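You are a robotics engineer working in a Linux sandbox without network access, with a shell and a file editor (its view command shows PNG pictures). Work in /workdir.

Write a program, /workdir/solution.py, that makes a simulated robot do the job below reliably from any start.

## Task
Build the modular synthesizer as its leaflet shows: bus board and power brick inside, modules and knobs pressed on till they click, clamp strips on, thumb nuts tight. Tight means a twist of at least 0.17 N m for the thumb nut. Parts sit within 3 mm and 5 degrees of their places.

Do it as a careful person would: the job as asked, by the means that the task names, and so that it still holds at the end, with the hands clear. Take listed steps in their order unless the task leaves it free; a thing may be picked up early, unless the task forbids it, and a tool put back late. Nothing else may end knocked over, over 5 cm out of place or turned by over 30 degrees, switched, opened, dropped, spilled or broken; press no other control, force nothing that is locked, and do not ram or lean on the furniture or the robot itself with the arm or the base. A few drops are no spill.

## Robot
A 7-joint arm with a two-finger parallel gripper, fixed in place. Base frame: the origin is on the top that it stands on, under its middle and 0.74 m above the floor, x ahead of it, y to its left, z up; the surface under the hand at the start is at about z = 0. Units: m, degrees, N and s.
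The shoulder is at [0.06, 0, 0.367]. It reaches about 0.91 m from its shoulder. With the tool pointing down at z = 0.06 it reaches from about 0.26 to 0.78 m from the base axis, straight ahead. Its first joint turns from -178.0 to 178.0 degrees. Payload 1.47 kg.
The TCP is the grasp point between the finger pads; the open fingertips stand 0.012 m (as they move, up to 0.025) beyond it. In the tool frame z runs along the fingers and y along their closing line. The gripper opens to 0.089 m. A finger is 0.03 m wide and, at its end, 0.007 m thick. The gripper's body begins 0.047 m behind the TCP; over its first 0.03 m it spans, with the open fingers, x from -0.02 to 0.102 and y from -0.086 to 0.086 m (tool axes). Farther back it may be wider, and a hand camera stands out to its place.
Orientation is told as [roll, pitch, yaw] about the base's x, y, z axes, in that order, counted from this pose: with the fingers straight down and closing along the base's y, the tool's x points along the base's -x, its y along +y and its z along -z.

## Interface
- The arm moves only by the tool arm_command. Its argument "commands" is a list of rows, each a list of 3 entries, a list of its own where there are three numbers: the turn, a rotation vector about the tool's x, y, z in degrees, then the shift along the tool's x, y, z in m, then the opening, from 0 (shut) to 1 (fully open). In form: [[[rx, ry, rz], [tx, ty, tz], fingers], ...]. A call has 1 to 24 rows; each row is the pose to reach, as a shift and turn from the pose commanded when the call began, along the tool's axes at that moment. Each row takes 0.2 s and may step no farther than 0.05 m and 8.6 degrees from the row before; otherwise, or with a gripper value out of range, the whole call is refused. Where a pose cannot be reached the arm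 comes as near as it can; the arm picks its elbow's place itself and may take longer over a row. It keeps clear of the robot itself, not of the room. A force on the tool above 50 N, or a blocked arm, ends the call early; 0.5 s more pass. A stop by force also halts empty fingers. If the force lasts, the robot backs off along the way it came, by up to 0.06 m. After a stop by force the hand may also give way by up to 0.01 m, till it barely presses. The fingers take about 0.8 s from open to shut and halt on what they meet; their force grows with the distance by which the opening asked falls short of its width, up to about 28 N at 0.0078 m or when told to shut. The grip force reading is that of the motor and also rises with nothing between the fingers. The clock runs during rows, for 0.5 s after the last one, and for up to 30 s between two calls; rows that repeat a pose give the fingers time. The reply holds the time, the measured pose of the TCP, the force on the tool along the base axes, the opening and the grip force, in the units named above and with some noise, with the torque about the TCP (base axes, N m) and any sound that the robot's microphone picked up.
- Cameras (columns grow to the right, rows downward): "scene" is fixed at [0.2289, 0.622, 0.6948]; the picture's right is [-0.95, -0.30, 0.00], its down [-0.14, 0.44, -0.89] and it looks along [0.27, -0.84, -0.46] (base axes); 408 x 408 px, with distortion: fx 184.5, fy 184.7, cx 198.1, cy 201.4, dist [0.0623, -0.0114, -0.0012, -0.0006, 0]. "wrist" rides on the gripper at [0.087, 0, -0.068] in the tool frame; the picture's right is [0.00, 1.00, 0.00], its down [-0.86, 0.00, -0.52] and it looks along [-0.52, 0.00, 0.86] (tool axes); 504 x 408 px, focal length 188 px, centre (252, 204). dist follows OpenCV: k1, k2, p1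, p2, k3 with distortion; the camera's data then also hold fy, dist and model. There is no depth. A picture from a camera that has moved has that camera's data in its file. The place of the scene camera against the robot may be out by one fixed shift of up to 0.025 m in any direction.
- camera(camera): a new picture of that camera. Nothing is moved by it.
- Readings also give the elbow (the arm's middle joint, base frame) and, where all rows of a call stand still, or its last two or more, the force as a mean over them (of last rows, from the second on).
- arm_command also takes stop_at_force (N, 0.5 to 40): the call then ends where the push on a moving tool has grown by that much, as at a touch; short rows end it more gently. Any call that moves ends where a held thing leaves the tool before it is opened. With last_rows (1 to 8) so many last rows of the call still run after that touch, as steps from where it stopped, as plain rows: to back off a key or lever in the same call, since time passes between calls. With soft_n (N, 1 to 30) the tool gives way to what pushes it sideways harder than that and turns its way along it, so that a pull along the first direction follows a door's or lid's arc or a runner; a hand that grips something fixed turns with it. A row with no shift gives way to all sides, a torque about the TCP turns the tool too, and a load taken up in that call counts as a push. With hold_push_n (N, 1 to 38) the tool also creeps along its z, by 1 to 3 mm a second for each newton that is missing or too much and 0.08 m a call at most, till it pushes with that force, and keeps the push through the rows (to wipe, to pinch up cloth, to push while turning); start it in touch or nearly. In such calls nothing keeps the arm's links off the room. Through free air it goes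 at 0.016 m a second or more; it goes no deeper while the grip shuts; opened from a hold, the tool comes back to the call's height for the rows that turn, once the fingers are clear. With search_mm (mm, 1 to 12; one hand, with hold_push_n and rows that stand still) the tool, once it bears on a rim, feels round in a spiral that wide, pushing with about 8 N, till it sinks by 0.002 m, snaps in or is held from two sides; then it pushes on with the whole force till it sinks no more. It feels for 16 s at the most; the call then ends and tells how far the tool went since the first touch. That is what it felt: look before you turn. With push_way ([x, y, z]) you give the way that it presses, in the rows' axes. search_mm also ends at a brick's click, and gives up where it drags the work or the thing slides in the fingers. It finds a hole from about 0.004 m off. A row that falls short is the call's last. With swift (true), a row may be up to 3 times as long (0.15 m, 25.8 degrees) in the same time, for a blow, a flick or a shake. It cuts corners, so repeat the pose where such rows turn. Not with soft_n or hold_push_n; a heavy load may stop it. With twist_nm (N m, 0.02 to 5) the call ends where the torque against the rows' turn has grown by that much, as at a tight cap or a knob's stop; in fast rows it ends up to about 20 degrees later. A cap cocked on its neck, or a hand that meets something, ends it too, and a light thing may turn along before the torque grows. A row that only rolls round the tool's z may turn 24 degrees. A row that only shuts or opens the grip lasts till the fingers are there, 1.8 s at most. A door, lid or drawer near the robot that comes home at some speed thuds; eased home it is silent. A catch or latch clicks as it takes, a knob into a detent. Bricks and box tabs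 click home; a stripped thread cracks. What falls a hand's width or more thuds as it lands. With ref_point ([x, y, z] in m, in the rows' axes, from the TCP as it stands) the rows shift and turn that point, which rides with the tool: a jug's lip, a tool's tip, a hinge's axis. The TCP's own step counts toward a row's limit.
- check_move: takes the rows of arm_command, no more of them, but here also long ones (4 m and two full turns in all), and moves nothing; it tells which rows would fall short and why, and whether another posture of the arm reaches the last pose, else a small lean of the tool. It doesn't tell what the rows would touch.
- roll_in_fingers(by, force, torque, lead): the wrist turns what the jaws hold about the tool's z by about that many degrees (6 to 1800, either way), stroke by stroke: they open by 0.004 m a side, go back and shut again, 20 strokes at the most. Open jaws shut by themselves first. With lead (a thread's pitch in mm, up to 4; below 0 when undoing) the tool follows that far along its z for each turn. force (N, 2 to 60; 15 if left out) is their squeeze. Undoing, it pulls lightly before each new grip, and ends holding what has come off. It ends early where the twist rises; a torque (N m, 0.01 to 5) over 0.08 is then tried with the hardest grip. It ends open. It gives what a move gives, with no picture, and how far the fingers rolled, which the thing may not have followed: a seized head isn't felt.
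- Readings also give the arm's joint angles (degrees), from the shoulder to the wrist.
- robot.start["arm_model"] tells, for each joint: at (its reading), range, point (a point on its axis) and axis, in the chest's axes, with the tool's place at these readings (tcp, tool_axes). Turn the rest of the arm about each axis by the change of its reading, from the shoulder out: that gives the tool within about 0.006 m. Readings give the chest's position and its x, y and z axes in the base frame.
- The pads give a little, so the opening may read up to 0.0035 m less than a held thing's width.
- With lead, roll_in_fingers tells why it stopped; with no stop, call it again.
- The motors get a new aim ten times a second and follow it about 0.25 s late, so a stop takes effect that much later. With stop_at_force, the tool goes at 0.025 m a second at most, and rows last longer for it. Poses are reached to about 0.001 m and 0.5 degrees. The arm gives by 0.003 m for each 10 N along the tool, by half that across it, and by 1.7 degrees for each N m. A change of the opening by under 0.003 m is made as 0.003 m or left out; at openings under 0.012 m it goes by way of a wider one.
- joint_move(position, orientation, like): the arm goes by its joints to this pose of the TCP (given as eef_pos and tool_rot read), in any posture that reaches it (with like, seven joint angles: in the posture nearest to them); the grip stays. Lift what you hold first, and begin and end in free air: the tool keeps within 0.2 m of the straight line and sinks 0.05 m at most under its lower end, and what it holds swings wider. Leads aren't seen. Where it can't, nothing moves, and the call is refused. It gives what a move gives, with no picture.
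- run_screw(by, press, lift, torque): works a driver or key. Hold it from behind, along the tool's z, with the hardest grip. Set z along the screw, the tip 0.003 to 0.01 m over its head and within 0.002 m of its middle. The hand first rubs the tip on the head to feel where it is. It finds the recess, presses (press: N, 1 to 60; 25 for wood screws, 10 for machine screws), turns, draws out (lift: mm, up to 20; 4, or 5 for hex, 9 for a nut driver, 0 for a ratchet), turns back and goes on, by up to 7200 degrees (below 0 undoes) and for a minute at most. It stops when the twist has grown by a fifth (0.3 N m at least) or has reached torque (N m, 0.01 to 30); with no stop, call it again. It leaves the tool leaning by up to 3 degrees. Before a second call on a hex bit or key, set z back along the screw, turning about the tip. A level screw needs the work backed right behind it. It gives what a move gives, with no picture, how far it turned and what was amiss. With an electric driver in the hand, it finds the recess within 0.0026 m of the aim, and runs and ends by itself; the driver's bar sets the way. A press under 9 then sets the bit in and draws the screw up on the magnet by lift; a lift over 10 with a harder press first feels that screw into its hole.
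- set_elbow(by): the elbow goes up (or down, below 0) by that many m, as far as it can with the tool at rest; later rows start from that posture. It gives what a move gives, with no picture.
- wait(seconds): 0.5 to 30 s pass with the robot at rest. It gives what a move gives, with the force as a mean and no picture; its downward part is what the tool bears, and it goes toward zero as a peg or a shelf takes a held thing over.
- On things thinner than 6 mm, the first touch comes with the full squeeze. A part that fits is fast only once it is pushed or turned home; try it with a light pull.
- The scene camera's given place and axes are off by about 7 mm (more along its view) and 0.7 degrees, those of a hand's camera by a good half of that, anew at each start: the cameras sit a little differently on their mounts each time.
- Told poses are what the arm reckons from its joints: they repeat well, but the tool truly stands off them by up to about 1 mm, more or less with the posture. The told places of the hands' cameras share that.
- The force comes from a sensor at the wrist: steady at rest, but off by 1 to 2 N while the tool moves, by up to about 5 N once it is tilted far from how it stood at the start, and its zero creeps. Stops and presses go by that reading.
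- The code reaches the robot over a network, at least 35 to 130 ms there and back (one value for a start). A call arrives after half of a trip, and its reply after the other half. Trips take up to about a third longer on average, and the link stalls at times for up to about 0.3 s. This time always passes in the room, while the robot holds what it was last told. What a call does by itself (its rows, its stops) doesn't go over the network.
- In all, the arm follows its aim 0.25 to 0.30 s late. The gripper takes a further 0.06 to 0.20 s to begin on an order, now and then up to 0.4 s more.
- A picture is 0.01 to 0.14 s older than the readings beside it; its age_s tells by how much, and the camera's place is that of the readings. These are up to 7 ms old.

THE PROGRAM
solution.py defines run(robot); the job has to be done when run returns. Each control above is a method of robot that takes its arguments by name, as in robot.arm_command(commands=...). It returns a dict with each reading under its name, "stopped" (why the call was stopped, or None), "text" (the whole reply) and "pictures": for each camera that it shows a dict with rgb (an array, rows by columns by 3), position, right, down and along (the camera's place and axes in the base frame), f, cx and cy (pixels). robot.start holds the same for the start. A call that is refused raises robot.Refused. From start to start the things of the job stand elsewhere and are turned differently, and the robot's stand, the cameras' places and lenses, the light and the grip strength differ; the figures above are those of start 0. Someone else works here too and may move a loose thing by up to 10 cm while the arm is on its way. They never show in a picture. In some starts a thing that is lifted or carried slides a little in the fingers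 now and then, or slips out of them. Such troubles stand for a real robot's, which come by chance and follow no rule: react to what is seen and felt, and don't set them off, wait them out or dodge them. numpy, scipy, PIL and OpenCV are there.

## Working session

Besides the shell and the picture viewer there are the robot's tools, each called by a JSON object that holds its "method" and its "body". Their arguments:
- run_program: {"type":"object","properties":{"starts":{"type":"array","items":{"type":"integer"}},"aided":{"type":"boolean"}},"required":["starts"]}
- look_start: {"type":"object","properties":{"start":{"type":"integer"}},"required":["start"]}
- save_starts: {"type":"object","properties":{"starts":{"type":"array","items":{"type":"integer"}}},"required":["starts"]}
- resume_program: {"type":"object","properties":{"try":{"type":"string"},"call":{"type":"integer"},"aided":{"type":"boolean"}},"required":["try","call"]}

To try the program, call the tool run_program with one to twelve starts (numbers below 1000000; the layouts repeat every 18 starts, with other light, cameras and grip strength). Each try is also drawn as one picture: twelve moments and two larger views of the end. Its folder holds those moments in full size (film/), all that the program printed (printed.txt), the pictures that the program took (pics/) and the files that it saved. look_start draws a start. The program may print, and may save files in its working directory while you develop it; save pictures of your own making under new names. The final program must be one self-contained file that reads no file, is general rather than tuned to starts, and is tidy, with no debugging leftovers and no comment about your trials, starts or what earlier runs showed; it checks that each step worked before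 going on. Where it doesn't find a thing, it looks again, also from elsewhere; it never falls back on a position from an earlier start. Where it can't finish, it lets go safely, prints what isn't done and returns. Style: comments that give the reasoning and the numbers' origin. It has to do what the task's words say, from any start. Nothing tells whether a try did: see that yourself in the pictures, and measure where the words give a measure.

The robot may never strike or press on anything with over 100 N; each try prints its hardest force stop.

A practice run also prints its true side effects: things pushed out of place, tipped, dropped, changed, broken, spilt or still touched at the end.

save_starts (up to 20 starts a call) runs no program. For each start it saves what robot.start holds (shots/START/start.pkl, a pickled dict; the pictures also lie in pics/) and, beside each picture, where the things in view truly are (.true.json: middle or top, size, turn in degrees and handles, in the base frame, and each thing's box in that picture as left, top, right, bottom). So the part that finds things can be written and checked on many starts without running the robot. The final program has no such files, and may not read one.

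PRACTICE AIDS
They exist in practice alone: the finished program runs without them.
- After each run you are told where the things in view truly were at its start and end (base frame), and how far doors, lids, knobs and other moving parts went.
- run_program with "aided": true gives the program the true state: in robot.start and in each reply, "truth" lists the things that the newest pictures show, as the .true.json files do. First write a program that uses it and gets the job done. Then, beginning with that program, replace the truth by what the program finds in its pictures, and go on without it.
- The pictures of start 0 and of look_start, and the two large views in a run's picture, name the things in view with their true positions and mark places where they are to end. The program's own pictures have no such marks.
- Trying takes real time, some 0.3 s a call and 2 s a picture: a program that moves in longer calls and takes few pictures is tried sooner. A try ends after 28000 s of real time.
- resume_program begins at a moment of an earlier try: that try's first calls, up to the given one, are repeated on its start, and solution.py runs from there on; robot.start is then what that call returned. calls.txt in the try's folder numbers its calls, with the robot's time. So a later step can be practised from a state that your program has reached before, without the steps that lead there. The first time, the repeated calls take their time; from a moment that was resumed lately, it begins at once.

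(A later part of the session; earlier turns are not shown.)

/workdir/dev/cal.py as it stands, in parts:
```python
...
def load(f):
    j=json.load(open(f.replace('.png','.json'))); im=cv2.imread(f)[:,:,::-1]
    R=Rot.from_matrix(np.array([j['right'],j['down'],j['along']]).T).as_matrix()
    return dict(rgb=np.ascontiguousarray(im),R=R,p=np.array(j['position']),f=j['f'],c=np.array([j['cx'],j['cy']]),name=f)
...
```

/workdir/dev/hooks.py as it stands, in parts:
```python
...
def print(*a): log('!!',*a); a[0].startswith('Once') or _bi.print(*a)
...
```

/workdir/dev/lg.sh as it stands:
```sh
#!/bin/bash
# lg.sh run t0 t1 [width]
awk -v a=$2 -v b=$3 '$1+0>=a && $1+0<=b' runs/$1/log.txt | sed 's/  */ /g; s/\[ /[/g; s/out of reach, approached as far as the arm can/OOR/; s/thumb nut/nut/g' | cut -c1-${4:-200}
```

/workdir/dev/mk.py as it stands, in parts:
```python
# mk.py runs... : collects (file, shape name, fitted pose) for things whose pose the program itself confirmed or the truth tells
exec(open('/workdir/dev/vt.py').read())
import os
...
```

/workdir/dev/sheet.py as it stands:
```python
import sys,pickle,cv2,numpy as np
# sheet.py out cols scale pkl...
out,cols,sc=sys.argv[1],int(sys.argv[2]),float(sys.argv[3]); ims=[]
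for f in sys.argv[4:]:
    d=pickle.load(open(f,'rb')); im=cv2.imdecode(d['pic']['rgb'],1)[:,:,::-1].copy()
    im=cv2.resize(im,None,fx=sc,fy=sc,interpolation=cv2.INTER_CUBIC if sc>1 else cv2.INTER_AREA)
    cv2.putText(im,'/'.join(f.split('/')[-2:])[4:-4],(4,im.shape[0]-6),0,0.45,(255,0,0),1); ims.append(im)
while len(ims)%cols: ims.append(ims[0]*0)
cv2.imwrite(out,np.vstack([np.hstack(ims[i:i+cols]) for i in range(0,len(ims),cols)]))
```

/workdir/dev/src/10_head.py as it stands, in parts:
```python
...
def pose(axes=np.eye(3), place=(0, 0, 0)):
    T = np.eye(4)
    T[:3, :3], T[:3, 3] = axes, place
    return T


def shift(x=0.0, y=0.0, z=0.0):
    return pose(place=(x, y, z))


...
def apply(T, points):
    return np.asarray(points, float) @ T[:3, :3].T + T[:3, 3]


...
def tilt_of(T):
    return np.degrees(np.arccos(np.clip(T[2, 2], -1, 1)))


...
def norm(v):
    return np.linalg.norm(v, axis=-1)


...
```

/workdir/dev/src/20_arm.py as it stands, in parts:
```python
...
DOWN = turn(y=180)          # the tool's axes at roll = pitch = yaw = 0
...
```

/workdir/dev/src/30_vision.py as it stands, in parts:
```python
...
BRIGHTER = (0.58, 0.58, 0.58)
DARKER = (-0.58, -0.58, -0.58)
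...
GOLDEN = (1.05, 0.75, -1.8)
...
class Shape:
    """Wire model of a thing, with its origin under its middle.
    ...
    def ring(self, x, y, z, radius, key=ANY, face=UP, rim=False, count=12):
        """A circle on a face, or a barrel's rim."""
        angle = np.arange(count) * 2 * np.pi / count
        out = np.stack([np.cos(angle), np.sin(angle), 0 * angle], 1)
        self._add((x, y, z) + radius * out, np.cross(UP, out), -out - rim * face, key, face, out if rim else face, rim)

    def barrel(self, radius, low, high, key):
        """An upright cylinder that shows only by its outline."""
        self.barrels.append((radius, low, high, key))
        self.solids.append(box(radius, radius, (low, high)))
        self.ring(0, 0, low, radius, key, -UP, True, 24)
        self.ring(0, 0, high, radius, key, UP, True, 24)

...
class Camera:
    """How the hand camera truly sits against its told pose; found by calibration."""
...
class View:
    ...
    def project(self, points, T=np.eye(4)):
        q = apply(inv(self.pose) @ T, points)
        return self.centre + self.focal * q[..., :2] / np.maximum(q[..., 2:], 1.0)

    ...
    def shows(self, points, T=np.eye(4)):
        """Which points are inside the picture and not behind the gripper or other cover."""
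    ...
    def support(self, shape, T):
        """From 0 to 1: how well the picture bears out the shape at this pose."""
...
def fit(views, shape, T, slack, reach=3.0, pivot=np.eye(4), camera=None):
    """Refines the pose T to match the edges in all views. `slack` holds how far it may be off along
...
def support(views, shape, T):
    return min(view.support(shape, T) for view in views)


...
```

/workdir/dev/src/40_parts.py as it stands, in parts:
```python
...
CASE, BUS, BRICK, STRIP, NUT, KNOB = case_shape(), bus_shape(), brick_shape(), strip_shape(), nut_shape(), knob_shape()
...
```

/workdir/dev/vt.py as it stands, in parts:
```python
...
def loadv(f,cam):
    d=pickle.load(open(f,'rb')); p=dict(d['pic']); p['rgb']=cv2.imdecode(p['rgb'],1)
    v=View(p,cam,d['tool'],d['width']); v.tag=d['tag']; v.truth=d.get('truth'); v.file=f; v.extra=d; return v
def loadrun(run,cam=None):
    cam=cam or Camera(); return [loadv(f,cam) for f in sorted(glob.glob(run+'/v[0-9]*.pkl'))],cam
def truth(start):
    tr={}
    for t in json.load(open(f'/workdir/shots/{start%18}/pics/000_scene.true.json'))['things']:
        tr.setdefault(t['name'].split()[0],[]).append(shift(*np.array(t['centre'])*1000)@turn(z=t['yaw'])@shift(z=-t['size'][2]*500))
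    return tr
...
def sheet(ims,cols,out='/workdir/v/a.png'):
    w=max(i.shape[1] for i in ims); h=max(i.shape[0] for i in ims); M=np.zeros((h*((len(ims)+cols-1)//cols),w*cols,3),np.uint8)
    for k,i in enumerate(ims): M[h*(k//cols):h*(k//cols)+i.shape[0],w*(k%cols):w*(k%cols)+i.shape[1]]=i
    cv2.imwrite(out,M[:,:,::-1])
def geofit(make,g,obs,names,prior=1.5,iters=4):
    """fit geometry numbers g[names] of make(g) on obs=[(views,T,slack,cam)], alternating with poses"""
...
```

```bash
cd /workdir; grep -a -n ' case \(True\|False\)' runs/010_start18/log.txt | tail -22 | cut -c1-100; tail -8 runs/010_start18/log.txt | cut -c1-200; python3 dev/sheet.py v/a.png 3 1.0 runs/010_start18/v066* runs/010_start18/v070* runs/010_start18/v071* runs/010_start18/v072* runs/010_start18/v094* runs/010_start18/v095*
```

```text
290: 345.7 case True 0.82 [474.3 -162.1 0.5 y134.3]
305: 361.9 case True 0.83 [475.6 -161.5 1.2 y134.2]
311: 367.4 case True 0.84 [475.7 -161.5 1.0 y134.2]
314: 369.2 case True 0.8 [475.1 -161.1 0.6 y134.3]
317: 372.2 case True 0.85 [474.6 -161.1 0.9 y134.4]
353: 417.3 case True 0.8 [475.6 -162.3 0.4 y134.3]
359: 422.0 case True 0.8 [475.6 -162.3 0.5 y134.3]
365: 426.6 case True 0.82 [475.5 -162.5 0.5 y134.3]
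372: 444.5 case True 0.82 [475.5 -162.4 0.6 y134.2]
376: 447.1 case True 0.77 [475.7 -161.2 0.7 y134.3]
383: 602.1 case True 0.82 [475.5 -161.7 1.2 y134.2]
399: 618.8 case True 0.81 [472.3 -162.0 0.1 y134.2]
405: 623.3 case True 0.81 [472.0 -162.0 -0.6 y134.2]
411: 629.1 case True 0.81 [472.1 -162.0 -0.5 y134.2]
414: 632.1 case True 0.82 [471.5 -162.7 -0.3 y134.2]
417: 636.7 case True 0.79 [473.1 -162.5 -0.5 y134.3]
436: 657.5 case True 0.76 [472.1 -163.1 0.2 y134.1]
442: 662.1 case True 0.75 [472.1 -163.3 0.1 y134.0]
448: 666.6 case True 0.77 [471.9 -163.4 0.0 y134.1]
455: 682.0 case True 0.79 [472.0 -162.9 -0.1 y134.2]
459: 684.6 case True 0.73 [472.2 -162.1 0.3 y134.2]
466: 839.4 case True 0.78 [472.4 -162.7 0.7 y134.1]
1334.0    #492 arm_10 [81.6 51.4 88.6 y-133.8 T18.0] F [1.2, -1.1, -0.7] w 34.0 [-10  18 -10 139  -5  40 -16] 
1335.5    #493 arm_2 [81.4 51.4 88.7 y-133.8 T18.0] F [1.4, -1.1, -0.2] w 24.4 [-10  18 -10 139  -5  40 -16] 
1337.4    #494 arm_9 [120.4 58.2 118.5 y-179.9 T17.9] F [1.1, -1.2, -0.9] w 0.0 [-12   7 -13 147  12  43  11] stopped in row 8: the held thing left the tool
1338.9    #495 arm_4 [120.1 58.7 119.0 y-179.7 T17.8] F [1.1, -1.1, -0.4] w 0.0 [-12   7 -13 147  12  43  11] 
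1338.9 !! Once more: the thumb nut slipped out of the fingers.
1338.9 !! Stopped: the thumb nut could not be fitted.
1339.9    #496 arm_2 [119.9 58.8 203.5 y-179.7 T17.6] F [1.1, -0.9, -0.5] w 0.0 [-12  -7 -14 144   5  58  16] 
1339.9 !! Not fitted: thumb nut, thumb nut, knob, knob, knob, knob, knob, knob, knob
```

View /workdir/v/a.png

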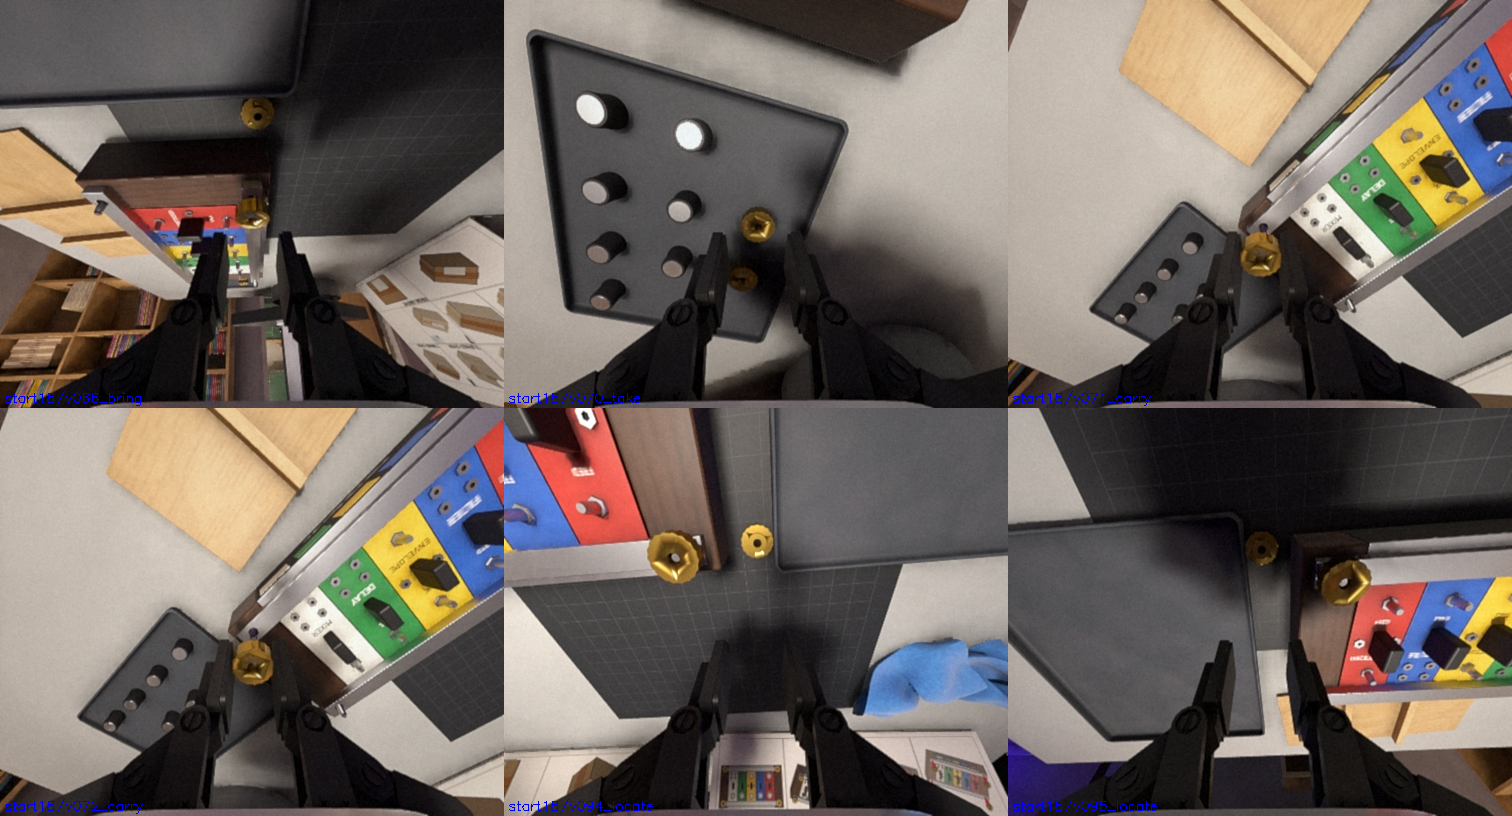

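```bash
cd /workdir; dev/lg.sh 010_start18 1225 1340 200 | grep -v 'confirm nut False\| note thu0.[78][0-9].\?\[-16' | tail -48
```

```text
1282.7 #466 arm_14 [72.3 54.3 119.0 y-148.1 T18.4] F [1.3, -1.1, -0.7] w 0.0 [-17 7 7 154 91 -3 -88] stopped in row 2: the held thing left the tool
1284.1 #467 arm_4 [72.4 54.4 118.9 y-148.1 T18.4] F [1.3, -0.9, -0.7] w 0.0 [-17 7 7 155 91 -3 -88] 
1284.1 !! Once more: the nut slipped out of the fingers.
1287.6 #468 arm_14 [77.5 102.6 98.4 y-98.7] F [1.0, -1.0, -0.7] w 0.0 [6 9 -34 156 16 17 -79] 
1287.6 #469 v154 locate nut tilt 180 [-174.8 58.7 5.8 y-118.1]
1287.6 note thu0.84[82.2 52.7 56.1 y-134.1]
1292.3 #470 arm_17 [131.2 45.5 155.8 y172.2 T0.4] F [1.3, -0.6, -0.9] w 0.0 [5 -12 -26 162 -10 29 42] 
1292.3 #471 v155 locate nut tilt 180 [-174.8 58.7 5.8 y-118.1]
1292.3 note thu0.46[186.8 91.1 51.7 y-134.1]
1296.3 #472 arm_12 [205.8 44.8 151.5 y113.2] F [1.3, -0.7, -0.4] w 0.0 [-4 -25 -9 174 -8 30 107] 
1296.3 #473 v156 locate nut tilt 180 [-174.8 58.7 5.8 y-118.1]
1296.3 note thu0.51[227.2 24.5 -3.5 y-134.1] thu0.47[233.3 71.9 -1.9 y-134.1] thu0.46[211.6 87.8 51.9 y-134.1] thu0.46[244.8 -4.6 0.2 y-134.1]
1300.0 #474 arm_10 [182.6 46.8 151.4 y56.3] F [1.3, -0.9, -0.7] w 0.0 [-16 -20 2 171 1 29 155] 
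1300.0 #475 v157 locate nut tilt 180 [-174.8 58.7 5.8 y-118.1]
1300.0 note
1302.6 #476 arm_5 [210.0 -23.7 95.5 y71.7] F [0.8, -1.0, -1.0] w 0.0 [-8 1 9 167 -1 13 156] 
1302.6 #477 v158 locate nut tilt 180 [-174.8 58.7 5.8 y-118.1]
1302.6 note thu0.47[214.4 42.8 28.3 y-134.1]
1306.5 #478 arm_11 [242.3 1.3 127.7 y126.2 T0.3] F [1.7, -1.0, -0.8] w 0.0 [2 -17 1 175 1 22 101] 
1306.5 #479 v159 locate nut tilt 180 [-174.8 58.7 5.8 y-118.1]
1306.5 note thu0.52[243.9 44.8 27.7 y-134.1]
1310.6 #480 arm_10 [209.6 28.5 97.0 y63.0 T0.3] F [1.2, -1.0, -0.8] w 0.0 [-16 -5 10 173 5 12 152] 
1310.6 #481 v160 locate nut tilt 180 [-174.8 58.7 5.8 y-118.1]
1310.6 note thu0.50[234.9 52.3 28.8 y-134.1] thu0.50[194.2 72.7 -0.5 y-134.1]
1314.7 #482 arm_11 [215.9 27.5 99.2 y117.5 T0.3] F [1.3, -1.3, -0.5] w 0.0 [-4 -6 -3 174 -2 13 103] 
1314.7 #483 v161 locate nut tilt 180 [-174.8 58.7 5.8 y-118.1]
1314.7 note thu0.53[227.4 25.5 1.4 y-134.1] thu0.45[220.8 82.8 28.0 y-134.1]
1318.7 #484 arm_9 [205.4 35.3 127.1 y73.6 T0.3] F [1.4, -1.0, -0.5] w 0.0 [-13 -16 5 174 4 22 140] 
1318.7 #485 v162 locate nut tilt 180 [-174.8 58.7 5.8 y-118.1]
1318.7 note thu0.52[218.8 71.0 -2.6 y-134.1] thu0.45[200.1 103.5 -1.6 y-134.1]
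1321.9 #486 arm_6 [171.1 46.8 95.4 y82.2 T15.7] F [-8.0, 1.2, 28.3] w 0.0 [-16 5 -1 156 4 34 125] 
1321.9 #487 v163 locate nut tilt 180 [-174.8 58.7 5.8 y-118.1]
1321.9 note thu0.73[82.0 52.5 57.5 y-134.1] thu0.48[283.7 -5.6 -1.7 y-134.1]
1328.0 #488 arm_21 [129.7 69.7 149.7 y-158.1] F [1.5, -0.9, -0.8] w 0.0 [-13 -12 -11 164 -5 27 4] 
1328.0 #489 v164 locate nut tilt 180 [-174.8 58.7 5.8 y-118.1]
1328.0 confirm nut True [0.69, 0.49] [84.3 54.3 59.7 y-134.1] moved [3.7 0. ]
1328.0 take nut tool on part [2.6 -0.0 31.8 y-0.0 T18.0] open 34 tool [377.2 -139.8 92.0 y0.0 T18.0]
1330.7 #490 arm_6 [75.0 44.8 121.0 y-133.8 T18.0] F [1.1, -1.0, -0.3] w 34.0 [-10 14 -10 137 -5 46 -16] 
1330.7 #491 v165 take nut tilt 180 [-174.8 58.7 5.8 y-118.1]
1330.7 confirm nut True [0.51, 0.78] [83.0 53.1 56.8 y-134.1] moved [3.4 0. ]
1334.0 #492 arm_10 [81.6 51.4 88.6 y-133.8 T18.0] F [1.2, -1.1, -0.7] w 34.0 [-10 18 -10 139 -5 40 -16] 
1335.5 #493 arm_2 [81.4 51.4 88.7 y-133.8 T18.0] F [1.4, -1.1, -0.2] w 24.4 [-10 18 -10 139 -5 40 -16] 
1337.4 #494 arm_9 [120.4 58.2 118.5 y-179.9 T17.9] F [1.1, -1.2, -0.9] w 0.0 [-12 7 -13 147 12 43 11] stopped in row 8: the held thing left the tool
1338.9 #495 arm_4 [120.1 58.7 119.0 y-179.7 T17.8] F [1.1, -1.1, -0.4] w 0.0 [-12 7 -13 147 12 43 11] 
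1338.9 !! Once more: the nut slipped out of the fingers.
1338.9 !! Stopped: the nut could not be fitted.
1339.9 #496 arm_2 [119.9 58.8 203.5 y-179.7 T17.6] F [1.1, -0.9, -0.5] w 0.0 [-12 -7 -14 144 5 58 16] 
1339.9 !! Not fitted: nut, nut, knob, knob, knob, knob, knob, knob, knob
```

```bash
cd /workdir; cat > /tmp/nz.py <<'E'
exec(open('/workdir/dev/vt.py').read())
ims=[]
for run in ('19','20','22','26'):
    vs,cam=loadrun('runs/010_start'+run); cam.error=vs[-1].extra['error']; n=0
    for v in vs:
        if v.tag not in('take','carry','tighten','bring'): continue
        tr=v.truth['things'] if isinstance(v.truth,dict) else v.truth
        best=None
        for t in tr:
            if t['name']=='thumb nut':
                c=np.array(t['centre'])*1000; d=norm(c-v.tool[:3,3])
                if d<75 and (best is None or d<best[0]): best=(d,c)
        if best and n<10:
            n+=1; c=best[1]; u=v.project(c); s=norm(c-v.pose[:3,3])/188; w=int(40/s)
            im=cv2.getRectSubPix(v.image,(w,w),tuple(map(float,u))); im=cv2.resize((255*(np.clip(im,0,255)/255)**(1/1.3)).astype(np.uint8),(180,180),interpolation=cv2.INTER_CUBIC)
            cv2.putText(im,v.tag,(2,12),0,.4,(255,0,0)); ims.append(im)
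sheet(ims,10)
E
python3 /tmp/nz.py
```

```text
Traceback (most recent call last):
  File "/tmp/nz.py", line 11, in <module>
    c=np.array(t['centre'])*1000; d=norm(c-v.tool[:3,3])
                                           ^^^^^^
AttributeError: 'View' object has no attribute 'tool'
```

View /workdir/v/a.png

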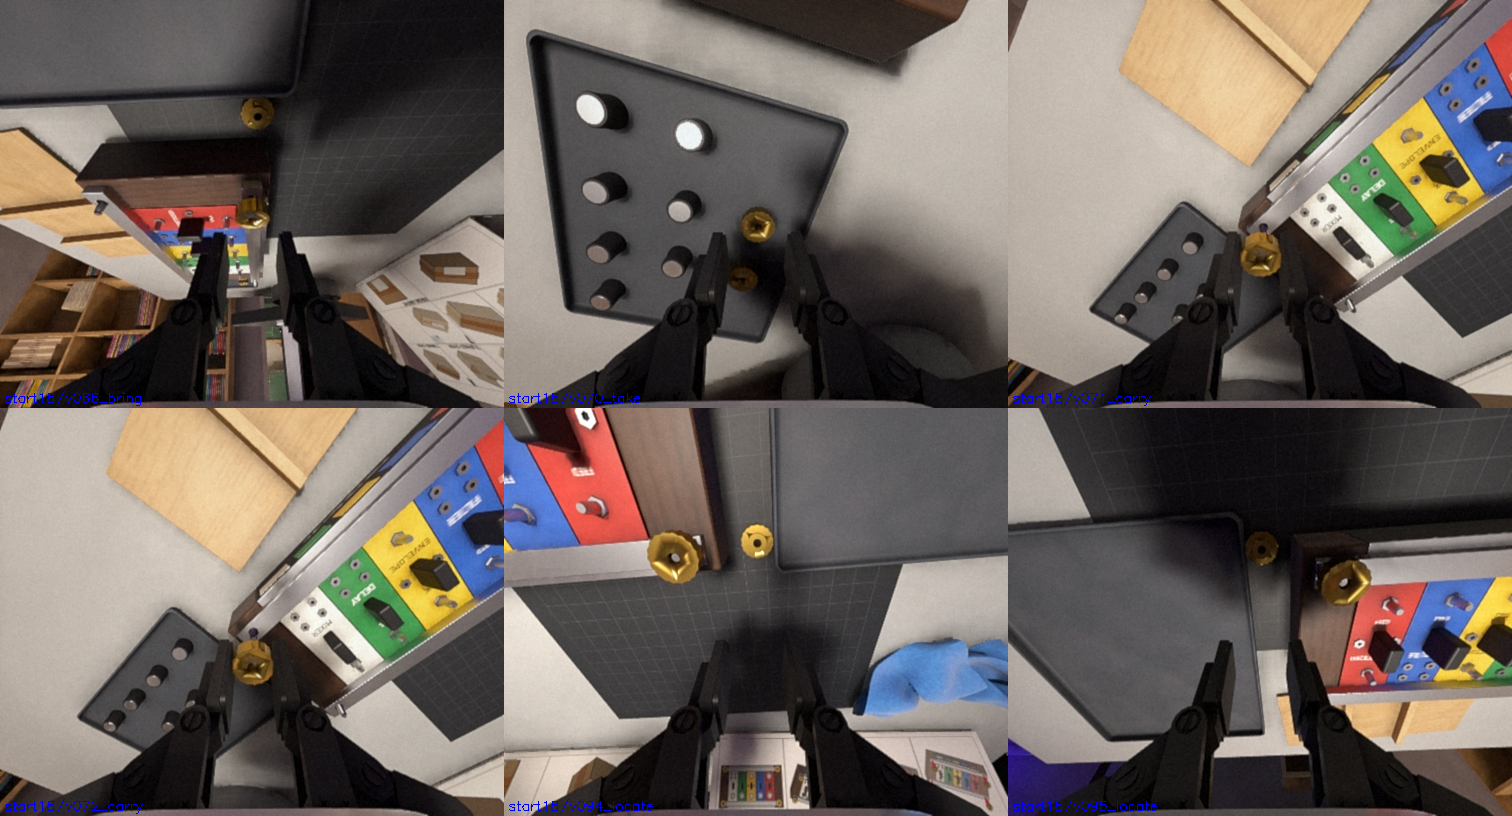

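```bash
cd /workdir; sed -i "s/v.tool\[:3,3\]/v.extra['tool'][:3,3]/" /tmp/nz.py; python3 /tmp/nz.py
```

```text
(no output)
```

View /workdir/v/a.png

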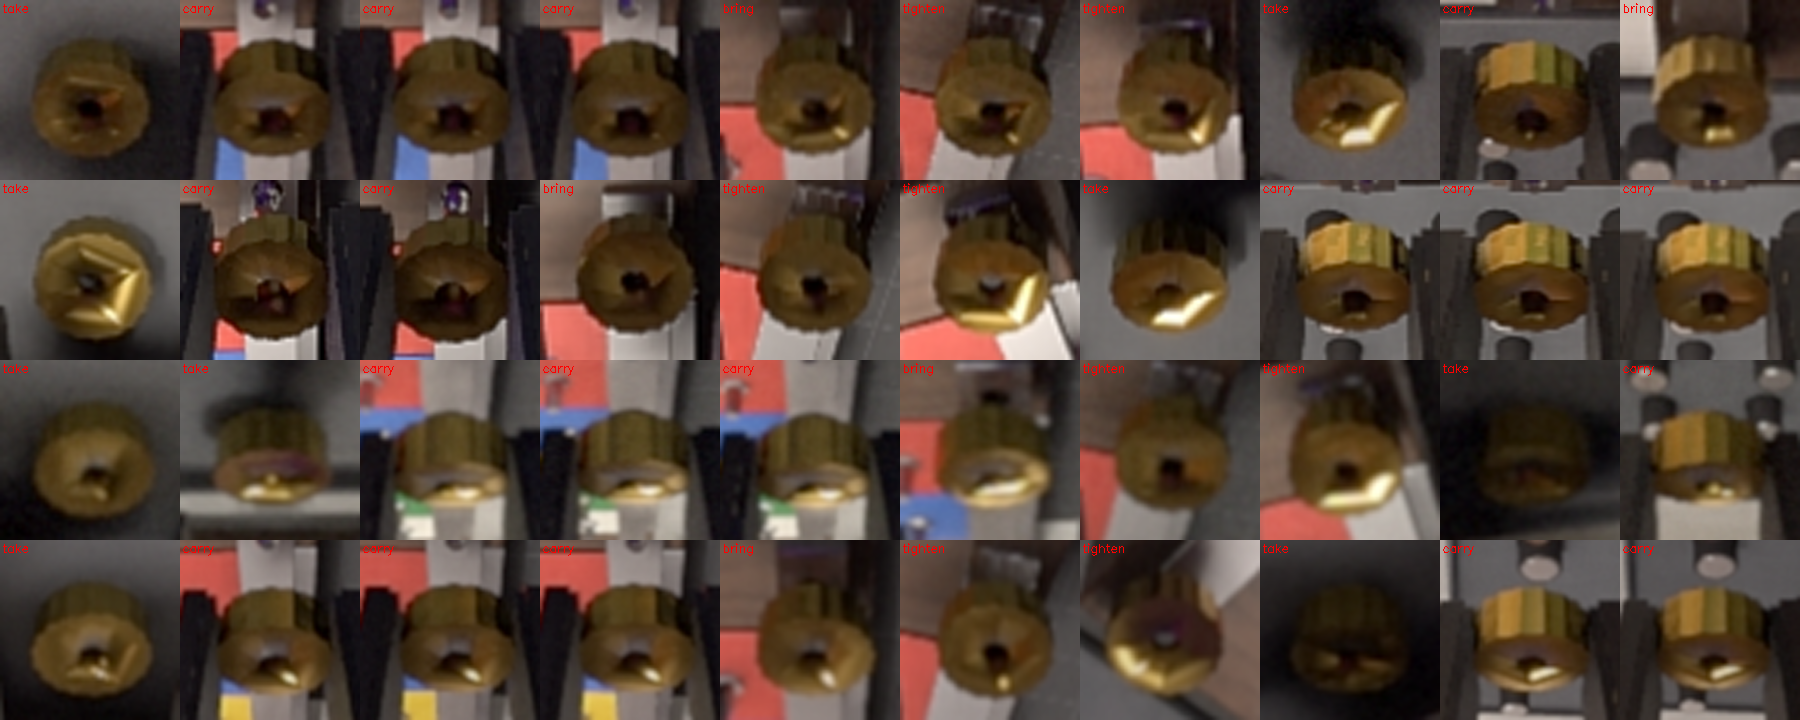

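```bash
cd /workdir; cat > /tmp/nf.py <<'E'
exec(open('/workdir/dev/vt.py').read())
import os
def things(v):
    t=v.truth or []; return t['things'] if isinstance(t,dict) else t
obs={'nut':[], 'knob':[]}
for run in sorted(glob.glob('runs/010_*')):
    vs,cam=loadrun(run); cam.error=vs[-1].extra['error']
    for v in vs:
        if v.tag in('find_case','calibrate'): continue
        for t in things(v):
            k=t['name'].split()[-1]
            if k in obs and 'centre' in t and t['tilt']<2:
                T=shift(*np.array(t['centre'])*1000)@shift(z=-t['size'][2]*500)
                S=NUT if k=='nut' else KNOB
                d=norm(v.pose[:3,3]-T[:3,3])
                if d<200 and v.shows(S.samples[:,0],T).mean()>0.7:
                    held=bool(v.extra['load']) and norm((v.extra['tool']@v.extra['load'][1]-T)[:3,3])<20
                    obs[k].append((v.file,cam.error,T,d,'held' if held else 'tray' if T[2,3]<10 else 'case',t['size']))
pickle.dump(obs,open('/tmp/obs.pkl','wb')); print({k:len(o) for k,o in obs.items()})
import collections
for k in obs: print(collections.Counter((o[4],tuple(o[5])) for o in obs[k]))
E
python3 /tmp/nf.py
cat > /tmp/nf2.py <<'E'
exec(open('/workdir/dev/vt.py').read())
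obs=pickle.load(open('/tmp/obs.pkl','rb'))
def V(o):
    c=Camera(); c.error=o[1]; return loadv(o[0],c)
def nut(g):
    s=Shape('n',14,0); s.barrel(g['r'],g['lo'],g['hi'],GOLDEN); s.ring(0,0,g['hz'],g['hr'],DARKER,count=10); return s
def knob(g):
    s=Shape('k',17,0); s.barrel(g['r'],g['lo'],g['hi'],DARKER); s.ring(0,0,g['hz'],g['hr'],BRIGHTER,count=24); return s
for k,make,g in (('nut',nut,dict(r=12.1,lo=4,hi=14.2,hr=3,hz=14.2)),('knob',knob,dict(r=9.9,lo=0,hi=17,hr=7.5,hz=17.2))):
  for where in ('tray','case','held'):
    O=[o for o in obs[k] if o[4]==where and o[3]<170]; O=O[::max(1,len(O)//60)]
    ob=[([V(o)],o[2],(1,1,.6,.01,.01,.01),None) for o in O]
    r=geofit(make,g,ob,list(g),iters=3)
    print(k,where,len(O),r,np.mean([b[1][:3,3]-o[2][:3,3] for b,o in zip(ob,O)],0))
E
python3 /tmp/nf2.py
```

```text
{'nut': 624, 'knob': 276}
Counter({('case', (0.024, 0.024, 0.014)): 410, ('tray', (0.024, 0.024, 0.014)): 152, ('held', (0.024, 0.024, 0.014)): 62})
Counter({('tray', (0.02, 0.02, 0.017)): 129, ('case', (0.02, 0.02, 0.017)): 114, ('held', (0.02, 0.02, 0.017)): 33})
nut tray 108 {'r': 12.07, 'lo': 4.41, 'hi': 14.08, 'hr': 2.9, 'hz': 14.24} [ 0.06  0.05 -0.3 ]
nut case 64 {'r': 12.11, 'lo': 4.6, 'hi': 14.18, 'hr': 2.92, 'hz': 14.15} [-0.34 -0.52 -0.06]
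nut held 62 {'r': 11.99, 'lo': 4.01, 'hi': 14.18, 'hr': 3.11, 'hz': 14.3} [-1.    0.46 -0.05]
knob tray 58 {'r': 9.93, 'lo': -0.46, 'hi': 16.31, 'hr': 7.48, 'hz': 17.59} [ 0.63 -0.67  0.14]
knob case 68 {'r': 9.88, 'lo': -0.19, 'hi': 16.46, 'hr': 7.59, 'hz': 17.31} [-0.3  -0.88  0.16]
knob held 33 {'r': 10.04, 'lo': -0.01, 'hi': 16.74, 'hr': 7.57, 'hz': 17.41} [ 0.59 -0.35  0.59]
```

```bash
cd /workdir; cat > /tmp/nh.py <<'E'
exec(open('/workdir/dev/vt.py').read())
def things(v):
    t=v.truth or []; return t['things'] if isinstance(t,dict) else t
for run in sorted(glob.glob('runs/010_*')):
    vs,cam=loadrun(run); cam.error=vs[-1].extra['error']; last=None
    for v in vs:
        L=v.extra['load']
        if v.tag!='carry' or not L or L[0] not in('thumb nut','knob'): last=None; continue
        S=NUT if L[0]!='knob' else KNOB; tool=v.extra['tool']; P=tool@L[1]
        c=[t for t in things(v) if t['name'].endswith(L[0]) and norm(np.array(t['centre'])*1000-P[:3,3])<25]
        if not c: continue
        t=c[0]; C=np.array(t['centre'])*1000; mid=apply(P,(0,0,t['size'][2]*500))
        R=tool[:3,:3].T
        best=max((fit([v],S,tool@shift(dx,0,dz)@L[1],(3,3,3,.01,.01,.01),3) for dx in(-3,0,3) for dz in(-3,0,3,6)),key=lambda T:v.support(S,T))
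        m2=apply(best,(0,0,t['size'][2]*500))
        print(run[-2:],v.file[-14:-10],L[0][-4:],'*' if last is None else ' ','lean %3.0f'%tilt_of(tool@DOWN),'w',round(v.extra['width'],1),'truth-prior',(R@(C-mid)).round(1),'tilt',t['tilt'],'| free-prior',(R@(m2-mid)).round(1),'sup %.2f %.2f'%(v.support(S,P),v.support(S,best)))
        last=v
E
python3 /tmp/nh.py | awk '$4=="*"' | cut -c1-150
```

```text
18 v053  nut * lean   0 w 24.4 truth-prior [ 0.1 -0.2  0.4] tilt 0 | free-prior [-2.1  0.2  1.9] sup 0.74 0.88
18 v132  nut * lean   9 w 23.7 truth-prior [-1.6 -0.7  5.8] tilt 5 | free-prior [-3.7  0.2  5.8] sup 0.25 0.64
19 v055  nut * lean   0 w 24.3 truth-prior [-0.4 -0.8 -0.2] tilt 0 | free-prior [-2.2 -0.3  1.1] sup 0.50 0.81
19 v064  nut * lean  10 w 24.3 truth-prior [ 0.1 -0.2 -0.1] tilt 1 | free-prior [-1.   0.2  0.9] sup 0.74 0.81
19 v070  nut * lean  18 w 24.3 truth-prior [ 0.1 -0.9 -0.4] tilt 0 | free-prior [ 0.1 -0.1 -0.4] sup 0.81 0.88
19 v078  nut * lean  10 w 23.7 truth-prior [-0.9 -0.6  3.3] tilt 0 | free-prior [-2.9  0.1  3.7] sup 0.46 0.78
19 v087 knob * lean  10 w 19.5 truth-prior [-0.9  0.   2.7] tilt 0 | free-prior [-1.3  0.7  1.2] sup 0.55 0.70
19 v093 knob * lean  10 w 19.5 truth-prior [-3.2  0.3  2.5] tilt 0 | free-prior [-4.2 -0.5  3.9] sup 0.57 0.92
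19 v097 knob * lean   1 w 19.5 truth-prior [ 0.1 -0.2  0. ] tilt 1 | free-prior [ 1.   0.5 -1.4] sup 0.61 0.79
19 v101 knob * lean   0 w 19.5 truth-prior [-0.7 -0.6  2.7] tilt 0 | free-prior [-1.7  0.6  2.5] sup 0.43 0.77
20 v054  nut * lean  10 w 23.6 truth-prior [-0.8 -0.  -0. ] tilt 0 | free-prior [ 0.1  0.7 -1. ] sup 0.51 0.86
20 v061  nut * lean  10 w 23.6 truth-prior [-0.4 -0.4  0.8] tilt 0 | free-prior [-2.1  1.   2.3] sup 0.49 0.88
20 v069  nut * lean  18 w 23.6 truth-prior [ 0.8 -0.2 -1.2] tilt 0 | free-prior [ 0.3  1.2 -1.3] sup 0.49 0.82
20 v081  nut * lean  17 w 23.6 truth-prior [-1.3 -0.5  1.4] tilt 1 | free-prior [-2.9  1.2  2.4] sup 0.43 0.77
20 v098 knob * lean  10 w 19.2 truth-prior [-2.   0.2  2.4] tilt 0 | free-prior [-3.2 -0.1  3.3] sup 0.72 0.93
20 v103 knob * lean   0 w 19.6 truth-prior [-1.5 -0.   1.3] tilt 0 | free-prior [-1.6  0.6  0.7] sup 0.49 0.83
21 v052  nut * lean   0 w 24.3 truth-prior [ 2.8  0.1 -1.4] tilt 0 | free-prior [-0.2  0.6 -0.4] sup 0.63 0.82
21 v061  nut * lean  10 w 23.7 truth-prior [ 1.9  0.8 -0.6] tilt 0 | free-prior [ 1.8  0.2 -4.1] sup 0.48 0.69
21 v069  nut * lean  10 w 24.3 truth-prior [ 0.8 -0.4 -0.2] tilt 0 | free-prior [-2.9  1.   2.9] sup 0.54 0.84
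21 v076  nut * lean  18 w 23.7 truth-prior [-0.4 -0.1  2.1] tilt 0 | free-prior [-3.4  0.8  4.3] sup 0.65 0.86
22 v066  nut * lean  25 w 24.6 truth-prior [-0.7  0.4  1.7] tilt 0 | free-prior [-1.7  0.8  1.4] sup 0.54 0.81
22 v075  nut * lean  26 w 23.8 truth-prior [0.8 0.8 0.2] tilt 1 | free-prior [-0.8  0.9  1. ] sup 0.59 0.80
22 v084  nut * lean  25 w 24.6 truth-prior [-0.2 -0.1 -0.7] tilt 0 | free-prior [-2.2  0.5  1. ] sup 0.35 0.80
22 v092  nut * lean  18 w 24.6 truth-prior [0.2 0.6 0.4] tilt 1 | free-prior [-0.8  1.   0.1] sup 0.33 0.78
22 v105 knob * lean  10 w 19.5 truth-prior [-0.2  0.4  1.4] tilt 0 | free-prior [-4.   0.2  4.3] sup 0.66 0.92
22 v115 knob * lean   9 w 19.1 truth-prior [ 3.8  1.3 29.6] tilt 53 | free-prior [ 2.9 -0.3 -3.1] sup 0.36 0.48
22 v135 knob * lean   0 w 19.1 truth-prior [-0.7  0.3  2.2] tilt 0 | free-prior [ 0.8  0.6 -0.2] sup 0.46 0.75
22 v144 knob * lean   0 w 19.1 truth-prior [-0.9  0.4  0.5] tilt 0 | free-prior [ 2.3  0.6 -2.4] sup 0.47 0.79
22 v155 knob * lean  10 w 19.1 truth-prior [-1.1 -0.3  1.6] tilt 0 | free-prior [ 1.1  0.4 -1.6] sup 0.48 0.64
22 v166 knob * lean  10 w 19.5 truth-prior [-1.3  0.1  0.7] tilt 0 | free-prior [ 1.8  0.4 -2.2] sup 0.44 0.62
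22 v176 knob * lean  10 w 19.5 truth-prior [-1.2  0.1 -0. ] tilt 0 | free-prior [-0.9  0.9 -0.1] sup 0.35 0.90
23 v057  nut * lean   0 w 24.4 truth-prior [ 0.6 -0.1  0.7] tilt 0 | free-prior [-1.8 -0.2  1. ] sup 0.62 0.85
23 v064  nut * lean  10 w 24.1 truth-prior [ 0.8 -0.2 -0.5] tilt 0 | free-prior [-5.1 -0.9  3.8] sup 0.54 0.80
23 v071  nut * lean  10 w 24.4 truth-prior [0.7 0.3 0.7] tilt 0 | free-prior [-2.   0.2  2.1] sup 0.76 0.85
23 v079  nut * lean  25 w 24.1 truth-prior [ 1.3 -0.2 -0.7] tilt 1 | free-prior [-1.3 -0.2  0.7] sup 0.64 0.77
26 v056  nut * lean  10 w 24.1 truth-prior [-0.5 -0.9 -0.3] tilt 0 | free-prior [-2.5  0.1  0.2] sup 0.18 0.81
26 v064  nut * lean  18 w 24.1 truth-prior [0.1 0.1 0.1] tilt 0 | free-prior [-1.2  0.4  0.6] sup 0.65 0.89
26 v073  nut * lean  18 w 24.1 truth-prior [-0.6 -0.4  1.6] tilt 0 | free-prior [-2.9  0.2  2.8] sup 0.70 0.85
26 v082  nut * lean  32 w 24.1 truth-prior [-1.8 -0.5  0.5] tilt 1 | free-prior [-4.   0.  -1.2] sup 0.00 0.00
26 v092 knob * lean  10 w 19.6 truth-prior [ 1.2 -0.4  2.9] tilt 0 | free-prior [-0.3 -0.9  2.3] sup 0.19 0.72
26 v104 knob * lean   0 w 19.6 truth-prior [ 0.9 -0.9  1.1] tilt 0 | free-prior [-0.4 -0.4  1. ] sup 0.47 0.71
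32 v054  nut * lean  31 w 24.4 truth-prior [ 1.4 -0.2 -1. ] tilt 2 | free-prior [-1.8  1.1 -3.7] sup 0.00 0.00
32 v065  nut * lean  32 w 24.4 truth-prior [-0.5  0.5  0. ] tilt 1 | free-prior [-2.4 -0.9 -2.4] sup 0.00 0.00
32 v080  nut * lean  18 w 24.4 truth-prior [-0.3  0.3 -0.5] tilt 1 | free-prior [-1.5  0.1  0.2] sup 0.53 0.88
32 v093  nut * lean  18 w 24.4 truth-prior [ 0.5 -0.6 -0.4] tilt 0 | free-prior [-0.5 -0.3  0.7] sup 0.75 0.84
```

```bash
cd /workdir; dev/lg.sh 010_start30 30 110 230 | grep -v ' case True' | head -50; ls runs/010_start30/*.pkl | sed -n '7,22p' | xargs -n1 basename | tr '\n' ' '
```

```text
 31.6 #15 join0 [-270.4 -48.5 235.1 y-176.7] F [-0.1, -0.2, 0.0] w 88.8 [-73 42 2 72 -2 66 16] 
 32.8 #16 arm_3 [-269.9 -49.3 234.8 y-177.1 T0.3] F [-0.1, -0.2, -0.1] w 88.8 [-73 41 2 73 -1 65 16] 
 32.8 #17 v7 survey
 44.3 #18 arm_20 [4.0 -200.0 228.4 y-87.5] F [0.0, -0.3, 0.1] w 88.8 [-65 13 22 119 -7 49 -41] 
 44.3 #19 v8 survey
 54.4 #20 arm_20 [311.2 -55.8 228.6 y179.1] F [-0.1, -0.4, 0.1] w 88.8 [-19 -49 10 172 9 57 74] 
 54.4 #21 v9 survey
 54.4 survey pow0.99[-198.0 -103.6 5.1 y-90.2] red0.99[-297.3 -131.6 5.0 y0.1] blu0.98[-297.1 10.7 4.1 y0.1] gre0.99[-373.2 10.6 4.5 y0.0] whi1.00[-373.2 -131.4 6.0 y-0.0] bus0.91[-122.9 -288.3 6.1 y-6.6 T8.8] cla0.95[-1.4 -186.5 
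 54.4 === install bus board [0 26 13] real 77 cpu 17
 60.1 #22 arm_15 [-103.7 -238.5 80.2 y-106.4] F [-0.1, -0.1, 0.1] w 88.8 [-48 45 -1 94 1 41 -33] 
 60.1 #23 v10 locate
 60.1 confirm bus board True [0.91, 0.83] [-123.5 -288.3 5.2 y-6.6 T9.2] moved [1.1 0.6]
 60.1 take bus board tool on part [0.0 0.0 29.4 y90.0] open 20 tool [512.8 -474.8 34.4 y-6.7 T9.2]
 63.0 #24 arm_7 [-124.8 -298.4 65.6 y-96.8 T9.1] F [-0.1, -0.3, 0.0] w 19.9 [-43 65 -2 59 -4 64 -35] 
 63.0 #25 v11 take
 63.0 confirm bus board True [0.8, 0.86] [-123.5 -288.4 5.1 y173.4 T10.2] moved [0.1 1. ]
 66.7 #26 arm_10 [-124.2 -294.3 34.2 y-96.7 T10.1] F [0.0, -0.2, 0.1] w 19.9 [-43 69 -2 56 -5 63 -35] 
 68.2 #27 arm_2 [-124.2 -294.3 34.2 y-96.7 T10.1] F [-0.1, 0.0, 0.2] w 10.1 [-43 69 -2 56 -5 63 -35] 
 71.6 #28 arm_14 [0.1 25.3 117.8 y-90.1 T0.3] F [0.1, -0.1, -0.3] w 10.1 [-68 8 -1 149 0 23 -69] 
 71.6 #29 v12 carry
 71.6 load bus board [0.86, 0.9] [-0.07 -0.15 0.03] [-0.22 0.08 0.07]
 77.4 #30 arm_15 [-0.6 24.8 43.5 y-90.0] F [-0.2, 0.2, 0.9] w 10.1 [-68 24 0 147 1 10 -70] stopped in row 14: TOUCH
 77.4 lowered True off [0.51 -0.35 0.83]
 78.7 #31 arm_2 [-0.5 24.8 43.5 y-90.0] F [0.1, -0.1, 0.2] w 15.1 [-68 24 0 147 1 10 -70] 
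 79.7 #32 arm_2 [-0.5 25.3 75.1 y-90.0] F [0.1, 0.0, 0.1] w 15.1 [-68 17 -1 148 1 15 -70] 
 79.7 #33 v13 bring
 79.7 sits bus board True 0.83 [-0.1 -0.7 1.1 y-0.1 T0.6]
 79.7 === done bus board [0 26 13] real 98 cpu 19
 79.7 === install power brick [0 -26 8] real 98 cpu 19
 82.5 #34 arm_9 [-178.0 -54.2 95.8 y-109.0] F [-0.1, -0.1, 0.2] w 15.1 [-64 38 -4 104 4 38 -52] 
 82.5 #35 v14 locate
 82.5 confirm power brick False [0.99, 0.23] [-198.0 -104.0 5.2 y-90.2] moved [0. 0.]
 82.5 note pow1.00[-196.5 -103.7 4.6 y-90.1] pow0.57[-112.6 -69.8 57.8 y-1.1]
 89.1 #36 arm_19 [-153.5 -136.5 94.8 y146.0] F [0.0, 0.0, 0.2] w 15.1 [-39 44 -23 99 24 43 49] 
 89.1 #37 v15 locate
 89.1 confirm power brick False [1.0, 0.95] [-196.5 -103.7 4.6 y-90.1] moved [0. 0.]
 89.1 note pow0.98[-196.5 -103.5 5.6 y-90.0]
 96.9 #38 arm_21 [-188.0 -50.5 96.7 y-94.4] F [-0.1, 0.0, 0.2] w 15.1 [-68 39 -1 102 1 39 -65] 
 96.9 #39 v16 locate
 96.9 confirm power brick False [0.98, 0.96] [-196.5 -103.5 5.6 y-90.0] moved [0. 0.]
 96.9 note pow1.00[-196.8 -103.5 4.6 y-90.1]
 104.4 #40 arm_21 [-154.1 -137.1 94.8 y145.6] F [0.0, -0.2, 0.2] w 15.1 [-39 44 -23 99 24 42 50] 
 104.4 #41 v17 locate
 104.4 confirm power brick True [0.52, 0.47] [-198.0 -110.4 18.0 y-89.5 T13.8] moved [15.1 13.9]
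 104.4 take power brick tool on part [0.0 0.0 31.1 y90.0] open 60 tool [322.3 -547.6 48.2 y-90.0 T13.9]
 108.0 #42 arm_11 [-195.9 -94.8 79.5 y-179.9 T13.8] F [0.0, 0.0, 0.5] w 59.5 [-61 43 -7 101 32 33 -2] 
 108.0 #43 v18 take
 108.0 confirm power brick False [0.47, 0.21] [-198.0 -110.4 18.0 y90.5 T13.8] moved [0. 0.]
 108.0 !! Once more: the power brick is not where it was.
v007_survey.pkl v008_survey.pkl v009_survey.pkl v010_locate.pkl v011_take.pkl v012_carry.pkl v013_bring.pkl v014_locate.pkl v015_locate.pkl v016_locate.pkl v017_locate.pkl v018_take.pkl v019_locate.pkl v020_locate.pkl v021_locate.pkl v022_locate.pkl 
```

```bash
cd /workdir; python3 dev/sheet.py v/a.png 3 1.0 runs/010_start30/v007* runs/010_start30/v01[4-8]*
```

```text
(no output)
```

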